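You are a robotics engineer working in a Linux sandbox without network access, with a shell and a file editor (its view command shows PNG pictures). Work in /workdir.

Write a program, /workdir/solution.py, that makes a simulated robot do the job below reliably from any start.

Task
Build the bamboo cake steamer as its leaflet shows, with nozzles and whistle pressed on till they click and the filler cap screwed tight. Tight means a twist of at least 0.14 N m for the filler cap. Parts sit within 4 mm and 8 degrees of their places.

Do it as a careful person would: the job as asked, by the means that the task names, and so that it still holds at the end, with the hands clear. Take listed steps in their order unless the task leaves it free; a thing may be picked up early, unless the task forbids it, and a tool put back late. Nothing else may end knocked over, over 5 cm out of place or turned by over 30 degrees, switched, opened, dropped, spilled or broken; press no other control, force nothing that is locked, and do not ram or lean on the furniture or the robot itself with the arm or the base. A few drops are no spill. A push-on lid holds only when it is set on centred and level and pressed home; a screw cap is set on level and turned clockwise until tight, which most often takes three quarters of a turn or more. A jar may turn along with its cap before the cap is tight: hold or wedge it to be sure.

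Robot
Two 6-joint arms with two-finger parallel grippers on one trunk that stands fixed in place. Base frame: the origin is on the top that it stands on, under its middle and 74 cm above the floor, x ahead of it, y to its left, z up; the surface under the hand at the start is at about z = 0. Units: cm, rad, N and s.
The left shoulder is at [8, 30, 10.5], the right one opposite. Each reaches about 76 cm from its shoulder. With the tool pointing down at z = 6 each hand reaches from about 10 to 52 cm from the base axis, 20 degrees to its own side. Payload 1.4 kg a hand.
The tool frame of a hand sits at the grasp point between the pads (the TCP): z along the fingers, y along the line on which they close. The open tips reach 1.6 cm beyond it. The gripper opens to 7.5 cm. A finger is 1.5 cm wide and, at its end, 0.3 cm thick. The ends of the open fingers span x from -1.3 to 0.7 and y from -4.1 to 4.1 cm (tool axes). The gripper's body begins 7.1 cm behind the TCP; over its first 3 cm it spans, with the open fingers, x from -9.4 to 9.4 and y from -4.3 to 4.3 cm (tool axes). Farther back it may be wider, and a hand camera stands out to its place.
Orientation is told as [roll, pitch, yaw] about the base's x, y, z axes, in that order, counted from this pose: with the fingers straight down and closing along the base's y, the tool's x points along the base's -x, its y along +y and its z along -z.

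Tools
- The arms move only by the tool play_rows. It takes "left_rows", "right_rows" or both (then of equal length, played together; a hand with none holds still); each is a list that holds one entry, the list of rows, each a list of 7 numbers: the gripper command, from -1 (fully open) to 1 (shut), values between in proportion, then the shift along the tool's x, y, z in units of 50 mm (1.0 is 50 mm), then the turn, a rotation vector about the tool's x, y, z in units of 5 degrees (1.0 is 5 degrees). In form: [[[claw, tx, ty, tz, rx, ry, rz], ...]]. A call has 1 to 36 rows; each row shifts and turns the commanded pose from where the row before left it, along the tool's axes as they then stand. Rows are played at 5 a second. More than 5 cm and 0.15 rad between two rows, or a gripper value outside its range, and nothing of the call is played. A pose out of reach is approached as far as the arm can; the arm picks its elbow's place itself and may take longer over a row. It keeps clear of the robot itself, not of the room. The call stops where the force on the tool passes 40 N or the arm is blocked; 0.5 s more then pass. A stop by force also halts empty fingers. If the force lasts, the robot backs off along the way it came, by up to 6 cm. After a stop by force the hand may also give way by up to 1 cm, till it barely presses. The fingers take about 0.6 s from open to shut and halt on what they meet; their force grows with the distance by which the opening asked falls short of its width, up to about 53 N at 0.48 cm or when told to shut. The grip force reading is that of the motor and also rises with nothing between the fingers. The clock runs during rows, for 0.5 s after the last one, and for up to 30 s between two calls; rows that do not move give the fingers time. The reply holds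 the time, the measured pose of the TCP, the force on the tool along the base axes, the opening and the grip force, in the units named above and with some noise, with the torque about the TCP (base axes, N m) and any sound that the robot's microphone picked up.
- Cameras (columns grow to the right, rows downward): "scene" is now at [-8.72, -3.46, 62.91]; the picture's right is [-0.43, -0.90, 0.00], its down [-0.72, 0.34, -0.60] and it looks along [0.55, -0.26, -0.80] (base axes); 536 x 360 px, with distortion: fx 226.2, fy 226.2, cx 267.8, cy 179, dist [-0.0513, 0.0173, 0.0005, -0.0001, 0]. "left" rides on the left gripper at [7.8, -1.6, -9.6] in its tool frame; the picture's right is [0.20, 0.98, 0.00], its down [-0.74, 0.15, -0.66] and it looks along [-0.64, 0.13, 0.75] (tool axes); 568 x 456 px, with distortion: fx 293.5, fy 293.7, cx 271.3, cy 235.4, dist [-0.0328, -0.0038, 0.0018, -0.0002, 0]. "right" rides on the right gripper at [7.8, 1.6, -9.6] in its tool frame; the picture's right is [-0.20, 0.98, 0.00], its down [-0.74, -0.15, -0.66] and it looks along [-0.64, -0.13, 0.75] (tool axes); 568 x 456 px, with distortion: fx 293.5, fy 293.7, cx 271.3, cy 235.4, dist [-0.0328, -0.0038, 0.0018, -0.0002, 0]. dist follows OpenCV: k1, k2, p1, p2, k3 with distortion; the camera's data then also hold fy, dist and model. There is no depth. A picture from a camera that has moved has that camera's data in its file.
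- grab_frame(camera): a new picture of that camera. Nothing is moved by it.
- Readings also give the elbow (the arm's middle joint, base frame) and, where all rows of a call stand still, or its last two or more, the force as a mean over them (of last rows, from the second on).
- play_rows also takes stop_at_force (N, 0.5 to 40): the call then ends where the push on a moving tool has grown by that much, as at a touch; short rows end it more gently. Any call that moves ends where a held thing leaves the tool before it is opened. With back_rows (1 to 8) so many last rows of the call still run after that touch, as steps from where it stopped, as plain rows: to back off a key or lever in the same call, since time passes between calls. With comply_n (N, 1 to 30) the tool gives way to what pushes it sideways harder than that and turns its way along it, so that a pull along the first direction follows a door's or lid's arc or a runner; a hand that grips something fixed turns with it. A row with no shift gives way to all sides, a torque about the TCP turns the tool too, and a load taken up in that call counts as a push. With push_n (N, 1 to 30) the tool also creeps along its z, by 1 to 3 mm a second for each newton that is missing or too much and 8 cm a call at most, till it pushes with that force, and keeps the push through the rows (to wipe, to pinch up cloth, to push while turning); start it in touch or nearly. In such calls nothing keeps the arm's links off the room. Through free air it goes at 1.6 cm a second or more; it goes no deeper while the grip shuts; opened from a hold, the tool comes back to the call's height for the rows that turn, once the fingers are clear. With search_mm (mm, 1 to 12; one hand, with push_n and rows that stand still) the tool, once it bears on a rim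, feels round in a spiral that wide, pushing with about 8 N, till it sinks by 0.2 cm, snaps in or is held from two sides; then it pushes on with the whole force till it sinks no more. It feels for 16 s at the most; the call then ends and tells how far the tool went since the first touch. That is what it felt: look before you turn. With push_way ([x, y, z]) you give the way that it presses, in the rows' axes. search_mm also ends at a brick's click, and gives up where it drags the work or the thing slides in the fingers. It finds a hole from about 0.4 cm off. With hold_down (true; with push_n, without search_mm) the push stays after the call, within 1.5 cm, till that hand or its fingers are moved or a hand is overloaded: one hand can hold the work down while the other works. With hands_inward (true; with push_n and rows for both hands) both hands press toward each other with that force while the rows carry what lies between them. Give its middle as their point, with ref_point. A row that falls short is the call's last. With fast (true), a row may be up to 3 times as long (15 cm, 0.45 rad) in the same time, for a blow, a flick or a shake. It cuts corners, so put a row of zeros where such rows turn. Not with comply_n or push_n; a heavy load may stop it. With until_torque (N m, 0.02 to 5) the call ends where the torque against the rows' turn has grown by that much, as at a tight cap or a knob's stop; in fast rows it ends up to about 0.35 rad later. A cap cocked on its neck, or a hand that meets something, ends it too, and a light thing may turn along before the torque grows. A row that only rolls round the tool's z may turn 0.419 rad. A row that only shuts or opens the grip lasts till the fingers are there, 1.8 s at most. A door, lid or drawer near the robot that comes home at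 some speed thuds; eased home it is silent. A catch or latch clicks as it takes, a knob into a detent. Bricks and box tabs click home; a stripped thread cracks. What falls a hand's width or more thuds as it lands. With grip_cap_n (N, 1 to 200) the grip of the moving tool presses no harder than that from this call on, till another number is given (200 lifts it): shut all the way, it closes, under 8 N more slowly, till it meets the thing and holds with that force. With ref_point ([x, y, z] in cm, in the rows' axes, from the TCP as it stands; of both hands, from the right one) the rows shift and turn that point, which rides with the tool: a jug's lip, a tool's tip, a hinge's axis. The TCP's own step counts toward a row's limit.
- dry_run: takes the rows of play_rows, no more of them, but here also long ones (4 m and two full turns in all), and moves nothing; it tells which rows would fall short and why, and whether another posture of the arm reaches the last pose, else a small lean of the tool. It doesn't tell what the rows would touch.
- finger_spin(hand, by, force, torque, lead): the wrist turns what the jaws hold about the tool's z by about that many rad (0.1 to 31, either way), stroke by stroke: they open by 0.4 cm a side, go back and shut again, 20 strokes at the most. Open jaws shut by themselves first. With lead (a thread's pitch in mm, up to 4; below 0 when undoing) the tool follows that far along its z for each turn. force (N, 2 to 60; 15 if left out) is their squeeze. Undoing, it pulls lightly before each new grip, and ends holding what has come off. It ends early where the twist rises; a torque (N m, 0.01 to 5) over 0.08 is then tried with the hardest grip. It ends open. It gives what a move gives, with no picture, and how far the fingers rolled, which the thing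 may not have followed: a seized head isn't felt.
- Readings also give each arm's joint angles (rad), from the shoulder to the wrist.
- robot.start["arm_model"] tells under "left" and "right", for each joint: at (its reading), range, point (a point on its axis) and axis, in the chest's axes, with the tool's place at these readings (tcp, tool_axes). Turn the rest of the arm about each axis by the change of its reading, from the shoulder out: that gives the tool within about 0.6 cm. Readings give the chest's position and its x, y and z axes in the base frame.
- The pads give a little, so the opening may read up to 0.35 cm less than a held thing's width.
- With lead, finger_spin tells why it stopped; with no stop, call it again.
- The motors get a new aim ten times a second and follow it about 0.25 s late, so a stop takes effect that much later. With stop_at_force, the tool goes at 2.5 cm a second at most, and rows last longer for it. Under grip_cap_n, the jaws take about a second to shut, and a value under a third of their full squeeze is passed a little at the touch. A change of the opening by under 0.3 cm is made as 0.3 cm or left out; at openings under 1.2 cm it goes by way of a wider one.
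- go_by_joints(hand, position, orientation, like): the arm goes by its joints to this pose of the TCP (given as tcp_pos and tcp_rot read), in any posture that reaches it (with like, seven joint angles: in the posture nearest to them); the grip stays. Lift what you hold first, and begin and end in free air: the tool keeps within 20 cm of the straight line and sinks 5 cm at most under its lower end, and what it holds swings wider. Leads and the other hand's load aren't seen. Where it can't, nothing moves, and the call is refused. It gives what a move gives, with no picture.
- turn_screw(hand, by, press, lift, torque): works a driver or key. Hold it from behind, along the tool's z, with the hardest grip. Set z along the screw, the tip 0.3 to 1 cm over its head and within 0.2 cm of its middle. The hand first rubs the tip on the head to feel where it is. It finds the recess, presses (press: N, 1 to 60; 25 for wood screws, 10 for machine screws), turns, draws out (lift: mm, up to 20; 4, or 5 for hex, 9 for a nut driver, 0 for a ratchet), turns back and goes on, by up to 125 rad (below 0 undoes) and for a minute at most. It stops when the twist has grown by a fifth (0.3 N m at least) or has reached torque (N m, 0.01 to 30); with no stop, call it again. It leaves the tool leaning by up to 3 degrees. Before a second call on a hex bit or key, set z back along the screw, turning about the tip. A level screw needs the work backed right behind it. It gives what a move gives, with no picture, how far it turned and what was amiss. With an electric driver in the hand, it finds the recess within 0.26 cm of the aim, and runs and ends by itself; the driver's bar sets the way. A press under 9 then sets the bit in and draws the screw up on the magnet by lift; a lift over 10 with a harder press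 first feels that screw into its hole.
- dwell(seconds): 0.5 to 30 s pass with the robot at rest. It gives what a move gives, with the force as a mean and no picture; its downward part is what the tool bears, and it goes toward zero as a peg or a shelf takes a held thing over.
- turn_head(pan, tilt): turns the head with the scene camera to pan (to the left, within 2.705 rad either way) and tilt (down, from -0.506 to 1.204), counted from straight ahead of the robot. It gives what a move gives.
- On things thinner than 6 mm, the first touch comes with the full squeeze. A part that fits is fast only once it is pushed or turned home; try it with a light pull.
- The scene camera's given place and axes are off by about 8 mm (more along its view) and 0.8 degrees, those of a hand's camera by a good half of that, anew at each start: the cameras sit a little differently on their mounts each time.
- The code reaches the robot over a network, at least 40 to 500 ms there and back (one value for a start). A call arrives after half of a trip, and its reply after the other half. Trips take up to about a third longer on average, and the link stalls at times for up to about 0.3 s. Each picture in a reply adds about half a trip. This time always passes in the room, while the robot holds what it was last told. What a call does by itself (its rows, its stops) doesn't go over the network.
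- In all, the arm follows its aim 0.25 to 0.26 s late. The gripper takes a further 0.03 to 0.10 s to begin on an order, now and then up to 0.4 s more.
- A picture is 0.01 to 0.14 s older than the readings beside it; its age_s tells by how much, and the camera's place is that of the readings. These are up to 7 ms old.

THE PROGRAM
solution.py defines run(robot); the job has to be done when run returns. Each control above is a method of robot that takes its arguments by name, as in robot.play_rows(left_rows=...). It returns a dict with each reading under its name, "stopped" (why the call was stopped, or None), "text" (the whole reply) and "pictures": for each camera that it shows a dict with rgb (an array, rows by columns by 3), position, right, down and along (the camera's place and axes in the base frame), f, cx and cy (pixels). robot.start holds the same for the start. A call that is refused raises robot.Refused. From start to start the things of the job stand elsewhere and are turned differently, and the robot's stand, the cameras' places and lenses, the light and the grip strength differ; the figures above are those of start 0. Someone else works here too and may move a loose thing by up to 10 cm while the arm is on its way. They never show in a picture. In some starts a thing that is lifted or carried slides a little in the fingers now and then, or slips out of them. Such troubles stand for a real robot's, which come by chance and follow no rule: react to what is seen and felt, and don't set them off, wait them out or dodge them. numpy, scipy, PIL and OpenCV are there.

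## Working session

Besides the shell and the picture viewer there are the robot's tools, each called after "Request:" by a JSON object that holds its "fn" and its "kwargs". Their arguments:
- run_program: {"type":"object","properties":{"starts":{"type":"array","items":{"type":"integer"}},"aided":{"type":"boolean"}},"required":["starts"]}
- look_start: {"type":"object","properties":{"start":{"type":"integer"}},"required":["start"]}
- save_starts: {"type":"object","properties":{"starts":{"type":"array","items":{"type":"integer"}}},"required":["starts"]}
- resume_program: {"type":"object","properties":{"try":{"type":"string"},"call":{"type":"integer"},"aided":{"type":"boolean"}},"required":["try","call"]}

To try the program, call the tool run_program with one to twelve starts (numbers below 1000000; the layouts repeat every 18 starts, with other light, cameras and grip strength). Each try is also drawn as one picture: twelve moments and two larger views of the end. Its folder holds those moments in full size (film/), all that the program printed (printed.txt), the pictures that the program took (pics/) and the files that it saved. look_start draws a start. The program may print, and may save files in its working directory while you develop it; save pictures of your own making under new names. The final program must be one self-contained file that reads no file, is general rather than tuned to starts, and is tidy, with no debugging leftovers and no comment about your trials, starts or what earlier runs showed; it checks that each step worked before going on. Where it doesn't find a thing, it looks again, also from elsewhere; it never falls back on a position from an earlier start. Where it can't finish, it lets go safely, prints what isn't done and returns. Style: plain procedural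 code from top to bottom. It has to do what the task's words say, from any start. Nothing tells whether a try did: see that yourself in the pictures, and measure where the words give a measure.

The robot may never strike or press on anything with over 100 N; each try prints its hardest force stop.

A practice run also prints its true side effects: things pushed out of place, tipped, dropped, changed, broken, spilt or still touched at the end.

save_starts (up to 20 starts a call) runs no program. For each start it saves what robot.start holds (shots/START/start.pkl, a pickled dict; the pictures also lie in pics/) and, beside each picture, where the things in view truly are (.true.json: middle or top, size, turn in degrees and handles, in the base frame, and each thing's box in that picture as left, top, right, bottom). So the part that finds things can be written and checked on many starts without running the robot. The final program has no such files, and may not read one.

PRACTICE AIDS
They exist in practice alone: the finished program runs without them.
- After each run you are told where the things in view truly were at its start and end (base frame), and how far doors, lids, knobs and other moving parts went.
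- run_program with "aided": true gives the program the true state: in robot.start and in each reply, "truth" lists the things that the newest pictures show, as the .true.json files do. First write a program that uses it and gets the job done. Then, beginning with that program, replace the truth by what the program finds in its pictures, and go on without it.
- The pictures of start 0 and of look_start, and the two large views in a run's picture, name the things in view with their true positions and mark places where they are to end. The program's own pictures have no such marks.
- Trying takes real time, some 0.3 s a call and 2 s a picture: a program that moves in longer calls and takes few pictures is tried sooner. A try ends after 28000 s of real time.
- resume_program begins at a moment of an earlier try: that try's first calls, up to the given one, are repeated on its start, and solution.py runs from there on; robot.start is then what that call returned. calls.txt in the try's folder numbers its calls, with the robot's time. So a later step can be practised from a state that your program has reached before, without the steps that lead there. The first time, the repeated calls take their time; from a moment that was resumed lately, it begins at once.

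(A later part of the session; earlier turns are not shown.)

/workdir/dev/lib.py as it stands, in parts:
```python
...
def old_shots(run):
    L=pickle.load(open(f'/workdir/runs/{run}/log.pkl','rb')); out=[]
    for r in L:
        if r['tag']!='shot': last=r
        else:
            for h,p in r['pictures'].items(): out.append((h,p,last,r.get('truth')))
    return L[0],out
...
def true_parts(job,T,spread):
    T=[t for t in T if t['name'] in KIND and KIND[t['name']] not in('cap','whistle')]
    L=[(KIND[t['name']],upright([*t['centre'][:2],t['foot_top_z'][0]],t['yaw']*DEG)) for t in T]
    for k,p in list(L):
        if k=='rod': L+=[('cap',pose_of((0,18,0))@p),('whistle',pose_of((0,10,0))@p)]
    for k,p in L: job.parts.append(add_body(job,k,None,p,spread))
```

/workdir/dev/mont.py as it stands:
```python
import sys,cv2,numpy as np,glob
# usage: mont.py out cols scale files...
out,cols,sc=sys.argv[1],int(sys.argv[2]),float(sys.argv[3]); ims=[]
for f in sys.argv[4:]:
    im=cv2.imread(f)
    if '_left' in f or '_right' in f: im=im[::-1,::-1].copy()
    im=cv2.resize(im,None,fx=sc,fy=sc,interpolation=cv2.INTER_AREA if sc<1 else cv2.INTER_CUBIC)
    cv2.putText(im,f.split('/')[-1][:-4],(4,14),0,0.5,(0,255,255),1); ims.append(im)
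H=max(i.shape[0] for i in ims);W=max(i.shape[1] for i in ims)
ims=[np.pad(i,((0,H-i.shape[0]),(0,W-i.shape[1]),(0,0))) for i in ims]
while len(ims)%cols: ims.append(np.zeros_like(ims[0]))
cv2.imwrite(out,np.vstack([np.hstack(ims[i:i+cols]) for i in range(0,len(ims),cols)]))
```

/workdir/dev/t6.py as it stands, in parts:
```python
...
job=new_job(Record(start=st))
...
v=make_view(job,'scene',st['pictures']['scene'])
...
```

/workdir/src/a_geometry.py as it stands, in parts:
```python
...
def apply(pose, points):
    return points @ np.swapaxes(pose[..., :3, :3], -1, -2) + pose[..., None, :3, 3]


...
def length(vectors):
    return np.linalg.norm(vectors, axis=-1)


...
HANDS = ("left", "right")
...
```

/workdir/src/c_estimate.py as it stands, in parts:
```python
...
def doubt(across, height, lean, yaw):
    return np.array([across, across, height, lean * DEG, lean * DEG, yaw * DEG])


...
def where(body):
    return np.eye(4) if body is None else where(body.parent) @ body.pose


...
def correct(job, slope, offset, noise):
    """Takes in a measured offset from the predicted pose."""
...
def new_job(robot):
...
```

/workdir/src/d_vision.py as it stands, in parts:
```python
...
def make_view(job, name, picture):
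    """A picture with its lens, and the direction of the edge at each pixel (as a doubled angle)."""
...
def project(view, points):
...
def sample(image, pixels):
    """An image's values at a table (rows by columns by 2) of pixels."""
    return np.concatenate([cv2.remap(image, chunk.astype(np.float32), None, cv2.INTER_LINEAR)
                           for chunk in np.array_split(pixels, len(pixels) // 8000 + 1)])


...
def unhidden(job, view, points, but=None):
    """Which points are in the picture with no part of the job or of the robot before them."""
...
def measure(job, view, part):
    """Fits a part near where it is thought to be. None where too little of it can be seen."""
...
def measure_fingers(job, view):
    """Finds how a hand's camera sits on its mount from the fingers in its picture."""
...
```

```bash
cd /workdir/dev && python3 t6.py 004_start7 | cut -c1-200; python3 t6.py 004_start1 | cut -c1-200
```

```text
10 l 0.2s dec 0.82/0 tub 0.91/0 tub 0.89/0
11 l 0.1s dec 0.84/0 tub 0.84/0 tub 0.87/0 tub 0.85/0
12 l 0.2s dec 0.80/2 tub 0.93/1 tub 0.92/0 tub 0.87/0
13 l 0.2s dec 0.74/1 tub 0.89/0 tub 0.89/1 tub 0.78/0 tub 0.85/0
14 l 0.1s dec 0.77/1 tub 0.89/0 tub 0.86/0
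15 l 0.1s dec 0.77/3
16 l 0.2s dec 0.81/1 tub 0.94/1 tub 0.92/1 tub 0.90/0
17 l 0.1s dec 0.82/0 tub 0.91/0 tub 0.81/0 tub 0.87/0 tub 0.88/0
18 l 0.2s dec 0.74/1 tub 0.96/0 tub 0.93/0 tub 0.93/0 tub 0.83/0
19 l 0.1s dec 0.76/2 tub 0.76/0
20 l 0.1s dec 0.77/1 tub 0.87/0 tub 0.86/0 tub 0.80/0
21 l 0.2s dec 0.77/1 tub 0.87/1 tub 0.88/0 tub 0.89/0 tub 0.83/0
22 l 0.1s dec 0.81/1 tub 0.91/0 tub 0.88/0 tub 0.86/0
23 l 0.1s dec 0.76/1
24 l 0.1s dec 0.78/0 tub 0.88/0 tub 0.89/0 tub 0.86/0
25 l 0.2s dec 0.76/2 tub 0.92/0 tub 0.89/0 tub 0.80/0
26 l 0.1s dec 0.75/4 tub 0.93/1 tub 0.93/1 tub 0.91/0
27 l 0.2s dec 0.78/0 tub 0.89/0 tub 0.93/0 tub 0.87/0
28 l 0.1s dec 0.77/0 tub 0.87/0 tub 0.88/0 tub 0.89/0
29 l 0.1s dec 0.76/0 tub 0.80/0
30 l 0.1s dec 0.81/1 tub 0.91/1 tub 0.89/0 tub 0.88/0 tub 0.86/0
31 l 0.1s dec 0.82/2 tub 0.83/1 tub 0.85/1 tub 0.86/0 tub 0.81/0
32 l 0.1s boi 0.80/1
33 l 0.1s boi 0.84/4
34 l 0.1s boi 0.79/8 tub 0.92/2
35 l 0.1s boi 0.82/2
36 l 0.1s boi 0.83/1
37 l 0.1s boi 0.84/2
38 r 0.4s cup 0.76/1 cup 0.67/1 sto 0.66/3 sto 0.64/0 sto 0.65/0 sto 0.73/1 cap 0.71/1 rod 0.61/2 whi 0.37/0
39 r 0.3s cup 0.79/2 sto 0.81/0 sto 0.68/0 cap 0.79/0 sto 0.61/1 sto 0.62/1 noz 0.61/0 rod 0.45/0 whi 0.53/1
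40 r 0.3s cup 0.71/3 cup 0.70/1 sto 0.74/0 sto 0.68/0 sto 0.75/0 sto 0.67/0 cap 0.68/1 rod 0.61/1 whi 0.43/0
41 r 0.2s sto 0.79/0 cap 0.75/1 sto 0.63/0 cup 0.63/1 sto 0.68/1 rod 0.63/1 whi 0.52/0
42 r 0.3s sto 0.81/0 sto 0.77/0 cap 0.77/0 sto 0.62/0 cup 0.71/0 cup 0.64/1 rod 0.64/1 whi 0.52/0
43 r 0.2s sto 0.80/2 sto 0.78/1 cup 0.73/1 cup 0.58/2 sto 0.63/0 cap 0.80/0 sto 0.63/0 whi 0.36/0
44 r 0.2s sto 0.84/1 sto 0.77/0 cup 0.80/0 sto 0.61/0 cap 0.79/0 cup 0.65/1 sto 0.67/1 rod 0.60/1 whi 0.53/0
45 r 0.2s sto 0.79/1 sto 0.80/0 cup 0.74/0 sto 0.70/0 cap 0.77/0 sto 0.62/0 rod 0.60/1 whi 0.42/1
46 r 0.2s cup 0.77/1 sto 0.71/2 sto 0.62/0 cap 0.75/0 sto 0.56/1 noz 0.50/1 whi 0.54/0
47 r 0.2s cup 0.75/0 sto 0.66/0 sto 0.70/0 sto 0.56/0 sto 0.69/1 cap 0.74/0 rod 0.55/1 whi 0.44/0
48 r 0.2s cup 0.75/1 sto 0.74/0 sto 0.76/0 sto 0.64/0 sto 0.67/0 cap 0.76/0 whi 0.43/0
49 r 0.2s sto 0.71/0 cup 0.76/0 sto 0.63/0 sto 0.65/0 sto 0.66/1 cap 0.76/1 rod 0.57/2 whi 0.37/1
50 r 0.2s sto 0.81/0 sto 0.66/0 sto 0.66/0 cup 0.72/1 cap 0.76/0 sto 0.64/1 rod 0.55/1 whi 0.45/0
51 r 0.1s cup 0.78/0 sto 0.63/1 cap 0.74/0 sto 0.67/0 noz 0.50/1 whi 0.55/0
52 r 0.3s sto 0.71/0 cup 0.78/1 cap 0.77/1 sto 0.68/0 sto 0.62/0 cup 0.69/1 sto 0.58/0 noz 0.59/1 whi 0.59/0 rod 0.58/1
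53 r 0.3s cup 0.73/3 cup 0.58/3 sto 0.67/0 sto 0.73/0 sto 0.70/0 sto 0.75/0 cap 0.63/1 rod 0.44/0 whi 0.50/0
54 r 0.3s boi 0.96/2 cup 0.72/1 sto 0.73/1
55 r 0.1s boi 0.91/13 tub 0.89/2
56 r 0.2s boi 0.96/4 tub 0.93/3 sto 0.76/4
57 r 0.1s boi 0.94/2 cup 0.74/1 noz 0.56/0
58 r 0.1s boi 0.96/6 tub 0.92/2
59 r 0.1s boi 0.93/2 dec 0.70/4
60 r 0.2s dec 0.70/3 tub 0.82/1 tub 0.90/1 tub 0.85/0
61 r 0.1s dec 0.73/1 tub 0.89/1 tub 0.81/1 tub 0.81/0
62 r 0.1s dec 0.69/4 tub 0.94/0 tub 0.87/0 tub 0.85/1
63 r 0.2s dec 0.69/1 tub 0.93/1 tub 0.82/0 tub 0.79/0
64 r 0.1s dec 0.67/1 tub 0.89/1 tub 0.82/1 tub 0.81/1
65 r 0.1s dec 0.69/0 tub 0.94/0 tub 0.80/0 tub 0.86/1
66 r 0.1s dec 0.77/1 tub 0.83/0 tub 0.80/0 tub 0.83/0
67 r 0.1s dec 0.69/2 tub 0.80/1 tub 0.76/1 tub 0.75/2
68 r 0.1s dec 0.76/4 tub 0.92/1 tub 0.89/0 tub 0.85/0
69 r 0.1s dec 0.67/1 tub 0.92/0 tub 0.75/0 tub 0.77/1 tub 0.74/1
[ 0.35  0.24 -0.44 -0.31 -0.25 -1.33  0.01  0.11  0.42  0.78] [-0.29  0.22  0.17  0.36 -0.54  0.  ] [-1.07  0.28  0.67  0.    0.01  0.02]
[-0.01  0.72 -1.88  1.3   0.14 -1.31  0.02  0.2   0.5   0.53] [ 0.17 -0.14 -0.04 -0.02 -0.55  0.  ] [-0.01  0.28  0.31 -0.44  0.24 -0.49]
[[-0.08 -0.16 -0.01 -0.05  0.02  0.   -0.05  0.02 -0.04 -0.06  0.02 -0.   -0.06  0.02  0.09 -0.1   0.03  0.05]
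 [ 0.07  0.19 -0.18  0.21 -0.12  0.    0.23 -0.15 -0.2   0.17 -0.17 -0.16  0.18 -0.18 -0.21 -0.17 -0.1  -0.14]
 [-0.05  0.03  0.01  0.    0.01  0.   -0.01 -0.   -0.    0.   -0.01  0.01  0.02 -0.01  0.03 -0.   -0.   -0.  ]]
10 l 0.4s dec 0.80/2 tub 0.95/0 tub 0.94/0 tub 0.86/0
11 l 0.2s dec 0.79/1 tub 0.94/1 tub 0.92/0 tub 0.78/0
12 l 0.2s dec 0.76/3 tub 0.85/0 tub 0.85/0
13 l 0.2s dec 0.74/1 tub 0.88/1 tub 0.90/0 tub 0.85/0
14 l 0.1s dec 0.79/0 tub 0.87/0 tub 0.82/0
15 l 0.2s dec 0.78/1 tub 0.95/1 tub 0.93/0 tub 0.81/0
16 l 0.1s dec 0.81/0 tub 0.82/0
17 l 0.1s dec 0.83/1 tub 0.80/2 tub 0.88/0 tub 0.82/0
18 l 0.1s dec 0.84/1 tub 0.94/0 tub 0.93/1
19 l 0.1s dec 0.84/1 tub 0.88/0 tub 0.89/0
20 l 0.1s dec 0.76/0 tub 0.93/0 tub 0.90/0 tub 0.82/0
21 l 0.1s dec 0.81/2 tub 0.90/1 tub 0.83/0 tub 0.80/0
22 l 0.1s dec 0.78/0 tub 0.93/0 tub 0.91/0 tub 0.82/0
23 l 0.1s dec 0.80/2 tub 0.96/2 tub 0.94/1 tub 0.79/1
24 l 0.1s dec 0.80/0 tub 0.83/0 tub 0.82/0
25 l 0.1s dec 0.75/3 tub 0.88/1 tub 0.81/0
26 l 0.1s dec 0.77/1 tub 0.93/1 tub 0.92/0 tub 0.82/0
27 l 0.1s dec 0.77/1 tub 0.85/1 tub 0.87/0
28 l 0.1s dec 0.76/0 tub 0.94/0 tub 0.93/0 tub 0.84/0
29 l 0.1s dec 0.86/0 tub 0.88/2 tub 0.83/0 tub 0.76/0
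30 l 0.1s dec 0.81/2 tub 0.86/2
31 l 0.1s dec 0.83/1 tub 0.92/0 tub 0.80/0
32 l 0.2s boi 0.90/3 tub 0.87/4
33 l 0.2s boi 0.80/2 cup 0.73/7 tub 0.73/1 sto 0.73/1
34 l 0.3s boi 0.88/3 tub 0.76/5 cup 0.72/4
35 l 0.1s boi 0.96/3
36 l 0.2s boi 0.89/1 tub 0.83/6
37 l 0.3s boi 0.90/2 tub 0.79/2 cup 0.66/4 sto 0.63/1
38 r 0.3s sto 0.75/1 cup 0.78/2 sto 0.63/0 cup 0.67/0 sto 0.61/0 rod 0.59/0 noz 0.79/0 whi 0.64/0
39 r 0.3s sto 0.85/0 sto 0.69/1 cup 0.74/0 sto 0.65/0 cup 0.56/1 sto 0.65/0 cap 0.68/0 rod 0.57/0 noz 0.76/0 whi 0.54/0
40 r 0.2s sto 0.81/2 sto 0.82/0 cup 0.70/1 sto 0.78/0 sto 0.71/0 cap 0.72/0 noz 0.77/0 whi 0.68/0
41 r 0.2s sto 0.80/0 sto 0.85/0 cup 0.70/1 sto 0.68/0 sto 0.71/0 cap 0.72/0 noz 0.85/0 rod 0.54/0 whi 0.57/0
42 r 0.3s cup 0.82/4 sto 0.73/0 cup 0.73/2 sto 0.59/0 cup 0.65/1 sto 0.63/0 rod 0.64/0 noz 0.67/0 whi 0.51/0
43 r 0.3s cup 0.76/4 sto 0.83/0 sto 0.77/0 cup 0.68/0 sto 0.64/0 sto 0.66/1 cap 0.71/0 noz 0.83/0 rod 0.60/0 whi 0.60/0
44 r 0.3s cup 0.70/1 cup 0.75/2 sto 0.61/0 sto 0.68/0 cup 0.63/0 sto 0.70/0 sto 0.63/0 cap 0.70/0 noz 0.72/0 rod 0.64/1
45 r 0.3s cup 0.76/1 cup 0.73/1 sto 0.81/0 sto 0.76/0 sto 0.75/0 sto 0.69/0 cap 0.75/0 noz 0.70/0 rod 0.66/1 whi 0.59/0
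46 r 0.2s cup 0.90/3 sto 0.80/2 sto 0.61/0 cup 0.72/0 sto 0.62/0 cup 0.70/1 sto 0.64/0 cap 0.69/0 rod 0.61/0 noz 0.71/0 whi 0.56/0
47 r 0.2s sto 0.80/0 sto 0.64/1 cup 0.71/1 sto 0.54/1 sto 0.71/0 cap 0.74/0 noz 0.78/0 rod 0.57/2 whi 0.31/4
48 r 0.2s cup 0.77/2 cup 0.75/1 sto 0.79/0 sto 0.77/0 sto 0.73/1 sto 0.69/0 cap 0.77/0 noz 0.69/0 whi 0.62/0
49 r 0.2s cup 0.62/1 cup 0.75/1 sto 0.85/3 sto 0.77/1 sto 0.75/0 sto 0.68/0 cap 0.65/0 noz 0.85/0 whi 0.58/0
50 r 0.2s cup 0.74/2 cup 0.66/1 sto 0.75/0 sto 0.78/0 sto 0.66/0 sto 0.72/1 cap 0.76/0 noz 0.80/0 whi 0.50/0
51 r 0.2s sto 0.85/1 sto 0.72/0 cup 0.77/1 sto 0.60/0 cup 0.52/1 sto 0.62/0 cap 0.71/1 rod 0.52/1 noz 0.76/0 whi 0.52/0
52 r 0.2s sto 0.81/0 cup 0.71/1 sto 0.81/0 sto 0.76/1 sto 0.73/0 cap 0.75/0 noz 0.72/0 whi 0.66/0
53 r 0.2s sto 0.82/1 sto 0.82/0 cup 0.71/1 sto 0.74/0 sto 0.69/0 cap 0.74/0 noz 0.85/0 rod 0.54/0 whi 0.56/0
54 r 0.2s boi 0.87/4 cup 0.75/6 sto 0.77/0
55 r 0.1s boi 0.77/3
56 r 0.2s boi 0.75/6 tub 0.80/8
57 r 0.1s boi 0.84/2 sto 0.82/0 tub 0.67/1 cap 0.76/0
58 r 0.1s boi 0.85/4 tub 0.80/6
59 r 0.1s boi 0.88/3 cup 0.74/2 sto 0.77/1
[-0.27  0.4   0.27  2.09  1.17 -0.01  0.02  0.1   1.33  0.41] [ 1.21 -0.23  0.16 -0.18 -0.66 -0.  ] [-0.17  0.1   0.78 -0.65  0.68  0.12]
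[-0.24 -0.07 -0.38  2.9  -0.18 -1.67  0.04  0.12  0.52  0.57] [ 1.18  0.02 -0.29 -0.14 -0.66 -0.  ] [-0.07  0.32  0.12  0.06  0.06 -0.5 ]
[[-0.   -0.09  0.   -0.07  0.   -0.05 -0.07 -0.02 -0.02 -0.05 -0.07 -0.06  0.02 -0.09 -0.1  -0.04 -0.01 -0.05]
 [ 0.01  0.06 -0.05  0.16 -0.04 -0.21  0.13 -0.04 -0.01  0.11 -0.03  0.01 -0.04 -0.01 -0.04  0.   -0.04 -0.06]
 [-0.06  0.01 -0.   -0.02  0.    0.    0.01 -0.    0.    0.01  0.01 -0.01  0.02  0.01  0.01  0.01 -0.01  0.  ]]
```

View /workdir/v/a.png

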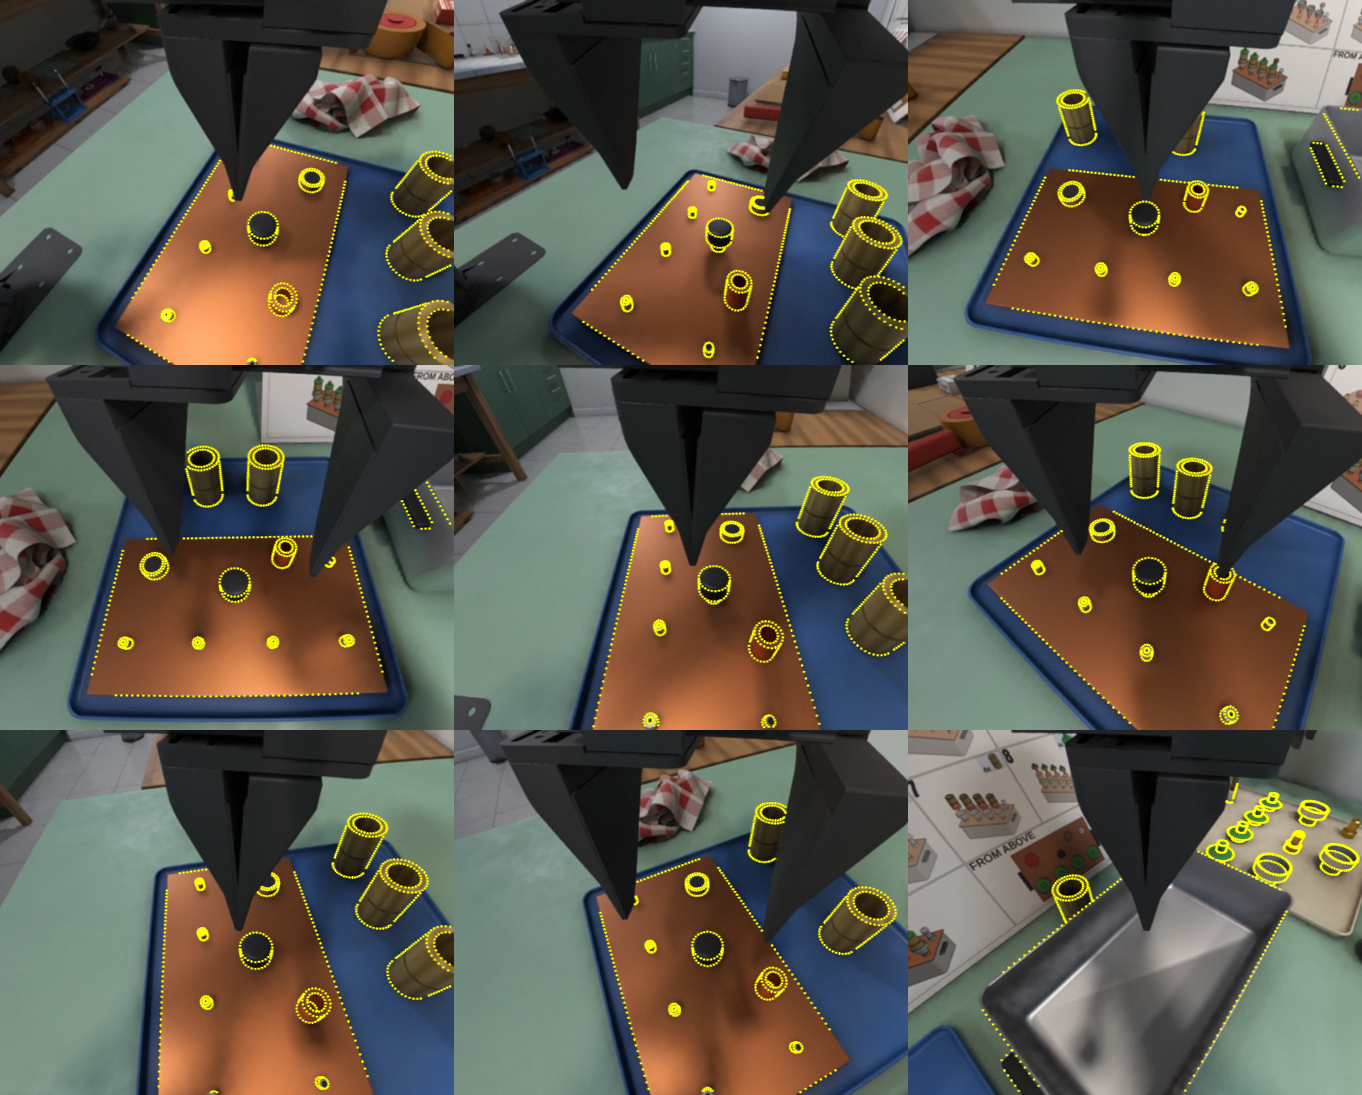

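```bash
cd /workdir && cd dev && cat > t7.py <<'E'
from lib import *
import copy
# replay the 004 runs, keep calibrated views for search tests + colour statistics
PR={'stopper':(1.0,(1.4,2)),'cap':(.9,(1,2)),'nozzle':(.35,(.8,2.2)),'tube':(1,(2,4)),'rod':(.5,(7.3,7.8)),'cup':(1,(2.6,3)),'whistle':(.35,(1,4.4)),'deck':(6,(1,)),'boiler':(5,(8,))}
stats={}; keep=[]
for run in ('004_start1','004_start3','004_start7'):
    i=int(run.split('start')[1]); _,shots=old_shots(run)
    st=pickle.load(open(f'../shots/{i}/start.pkl','rb')); job=new_job(Record(start=st))
    true_parts(job,json.load(open(f'../shots/{i}/pics/000_scene.true.json'))['things'],doubt(.3,.03,.1,2))
    for h in HANDS: measure_fingers(job,make_view(job,h,st['pictures'][h]))
    refs=[]
    for n,(h,pic,last,tr) in enumerate(shots):
        if h=='scene' or n<10: continue
        job.arms[h].opening=last[h+'_opening']; v=make_view(job,h,pic)
        L=np.log(v.image+4); ch=np.dstack([L[...,0]-L[...,1],L[...,2]-L[...,1],L[...,1]])
        g=(length(ch[...,:2]-(-.2,-.09))<.12)&(ch[...,2]>4.6); ref=np.median(ch[g],0); refs.append((h[0],ref,g.mean()))
        for p in sorted(job.parts,key=lambda p:-SHAPES[p.kind].radius/length(where(p)[:3,3]-where(v.camera)[:3,3])):
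            if length(where(p)[:3,3]-where(v.camera)[:3,3])>40: continue
            m=measure(job,v,p)
            if m and m.score>.45:
                correct(job,m.slope,m.offset,m.noise); w,zs=PR[p.kind]
                P=apply(where(p),np.array([(x,y,z) for x in(-w,0,w) for y in(-w,0,w) for z in zs],float)); P=P[unhidden(job,v,P,p)]
                if len(P): stats.setdefault(p.kind,[]).extend(sample(ch,project(v,P)[None])[0])
    for r in refs[::6]: print(i,r[0],r[1],'%.2f'%r[2])
for k,x in stats.items(): print(k,len(x),' '.join(str(a) for a in np.percentile(x,[3,20,50,80,97],axis=0).T))
E
python3 t7.py; cd ..; python3 dev/mont.py v/a.png 3 1 shots/{0,7,8,9,13,16,11,14,4}/pics/000_scene.png
```

```text
1 l [-0.18 -0.1   5.06] 0.18
1 l [-0.19 -0.13  4.91] 0.21
1 l [-0.18 -0.1   5.02] 0.27
1 l [-0.18 -0.1   5.03] 0.33
1 l [-0.17 -0.12  5.08] 0.16
1 r [-0.25 -0.12  4.89] 0.13
1 r [-0.23 -0.1   5.  ] 0.23
1 r [-0.24 -0.12  4.91] 0.14
1 r [-0.23 -0.07  5.17] 0.22
3 l [-0.12 -0.14  5.17] 0.23
3 r [-0.19 -0.11  5.05] 0.17
3 r [-0.19 -0.11  4.99] 0.16
3 r [-0.19 -0.11  4.97] 0.16
3 r [-0.19 -0.09  5.01] 0.23
7 l [-0.22 -0.13  5.05] 0.23
7 l [-0.21 -0.12  5.09] 0.23
7 l [-0.22 -0.13  5.06] 0.22
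7 l [-0.22 -0.13  5.02] 0.21
7 l [-0.22 -0.14  4.95] 0.20
7 r [-0.22 -0.12  4.9 ] 0.16
7 r [-0.24 -0.11  4.97] 0.20
7 r [-0.24 -0.12  4.92] 0.15
7 r [-0.23 -0.12  4.99] 0.26
7 r [-0.22 -0.12  4.95] 0.21
deck 478 [0.34 0.45 0.48 0.52 0.8 ] [-0.67 -0.52 -0.48 -0.42 -0.27] [3.54 3.88 4.19 4.6  5.04]
tube 2552 [0.05 0.09 0.13 0.17 0.22] [-0.61 -0.53 -0.48 -0.43 -0.36] [3.6  4.02 4.23 4.47 4.74]
boiler 303 [-0.08 -0.06 -0.02  0.03  0.07] [-0.03 -0.    0.03  0.06  0.09] [4.07 4.34 4.55 4.85 5.34]
cup 1913 [-0.08 -0.06 -0.02 -0.    0.01] [0.01 0.02 0.04 0.05 0.09] [4.21 4.54 4.82 5.12 5.43]
stopper 3400 [-0.77 -0.7  -0.65 -0.57 -0.13] [-0.8  -0.72 -0.67 -0.6  -0.25] [4.19 4.49 4.71 4.89 5.11]
rod 625 [0.21 0.24 0.28 0.31 0.34] [-0.45 -0.39 -0.34 -0.29 -0.23] [3.71 3.93 4.18 4.37 4.57]
nozzle 368 [0.15 0.2  0.25 0.3  0.34] [-1.4  -1.15 -0.98 -0.82 -0.5 ] [4.04 4.37 4.53 4.67 5.14]
whistle 639 [-0.06 -0.04 -0.02  0.01  0.03] [-0.09 -0.06 -0.02  0.01  0.02] [4.4  4.63 4.81 5.06 5.41]
cap 802 [0.77 0.91 1.05 1.1  1.12] [-0.2  -0.15 -0.12 -0.1  -0.08] [3.6  3.82 3.94 4.12 4.26]
```

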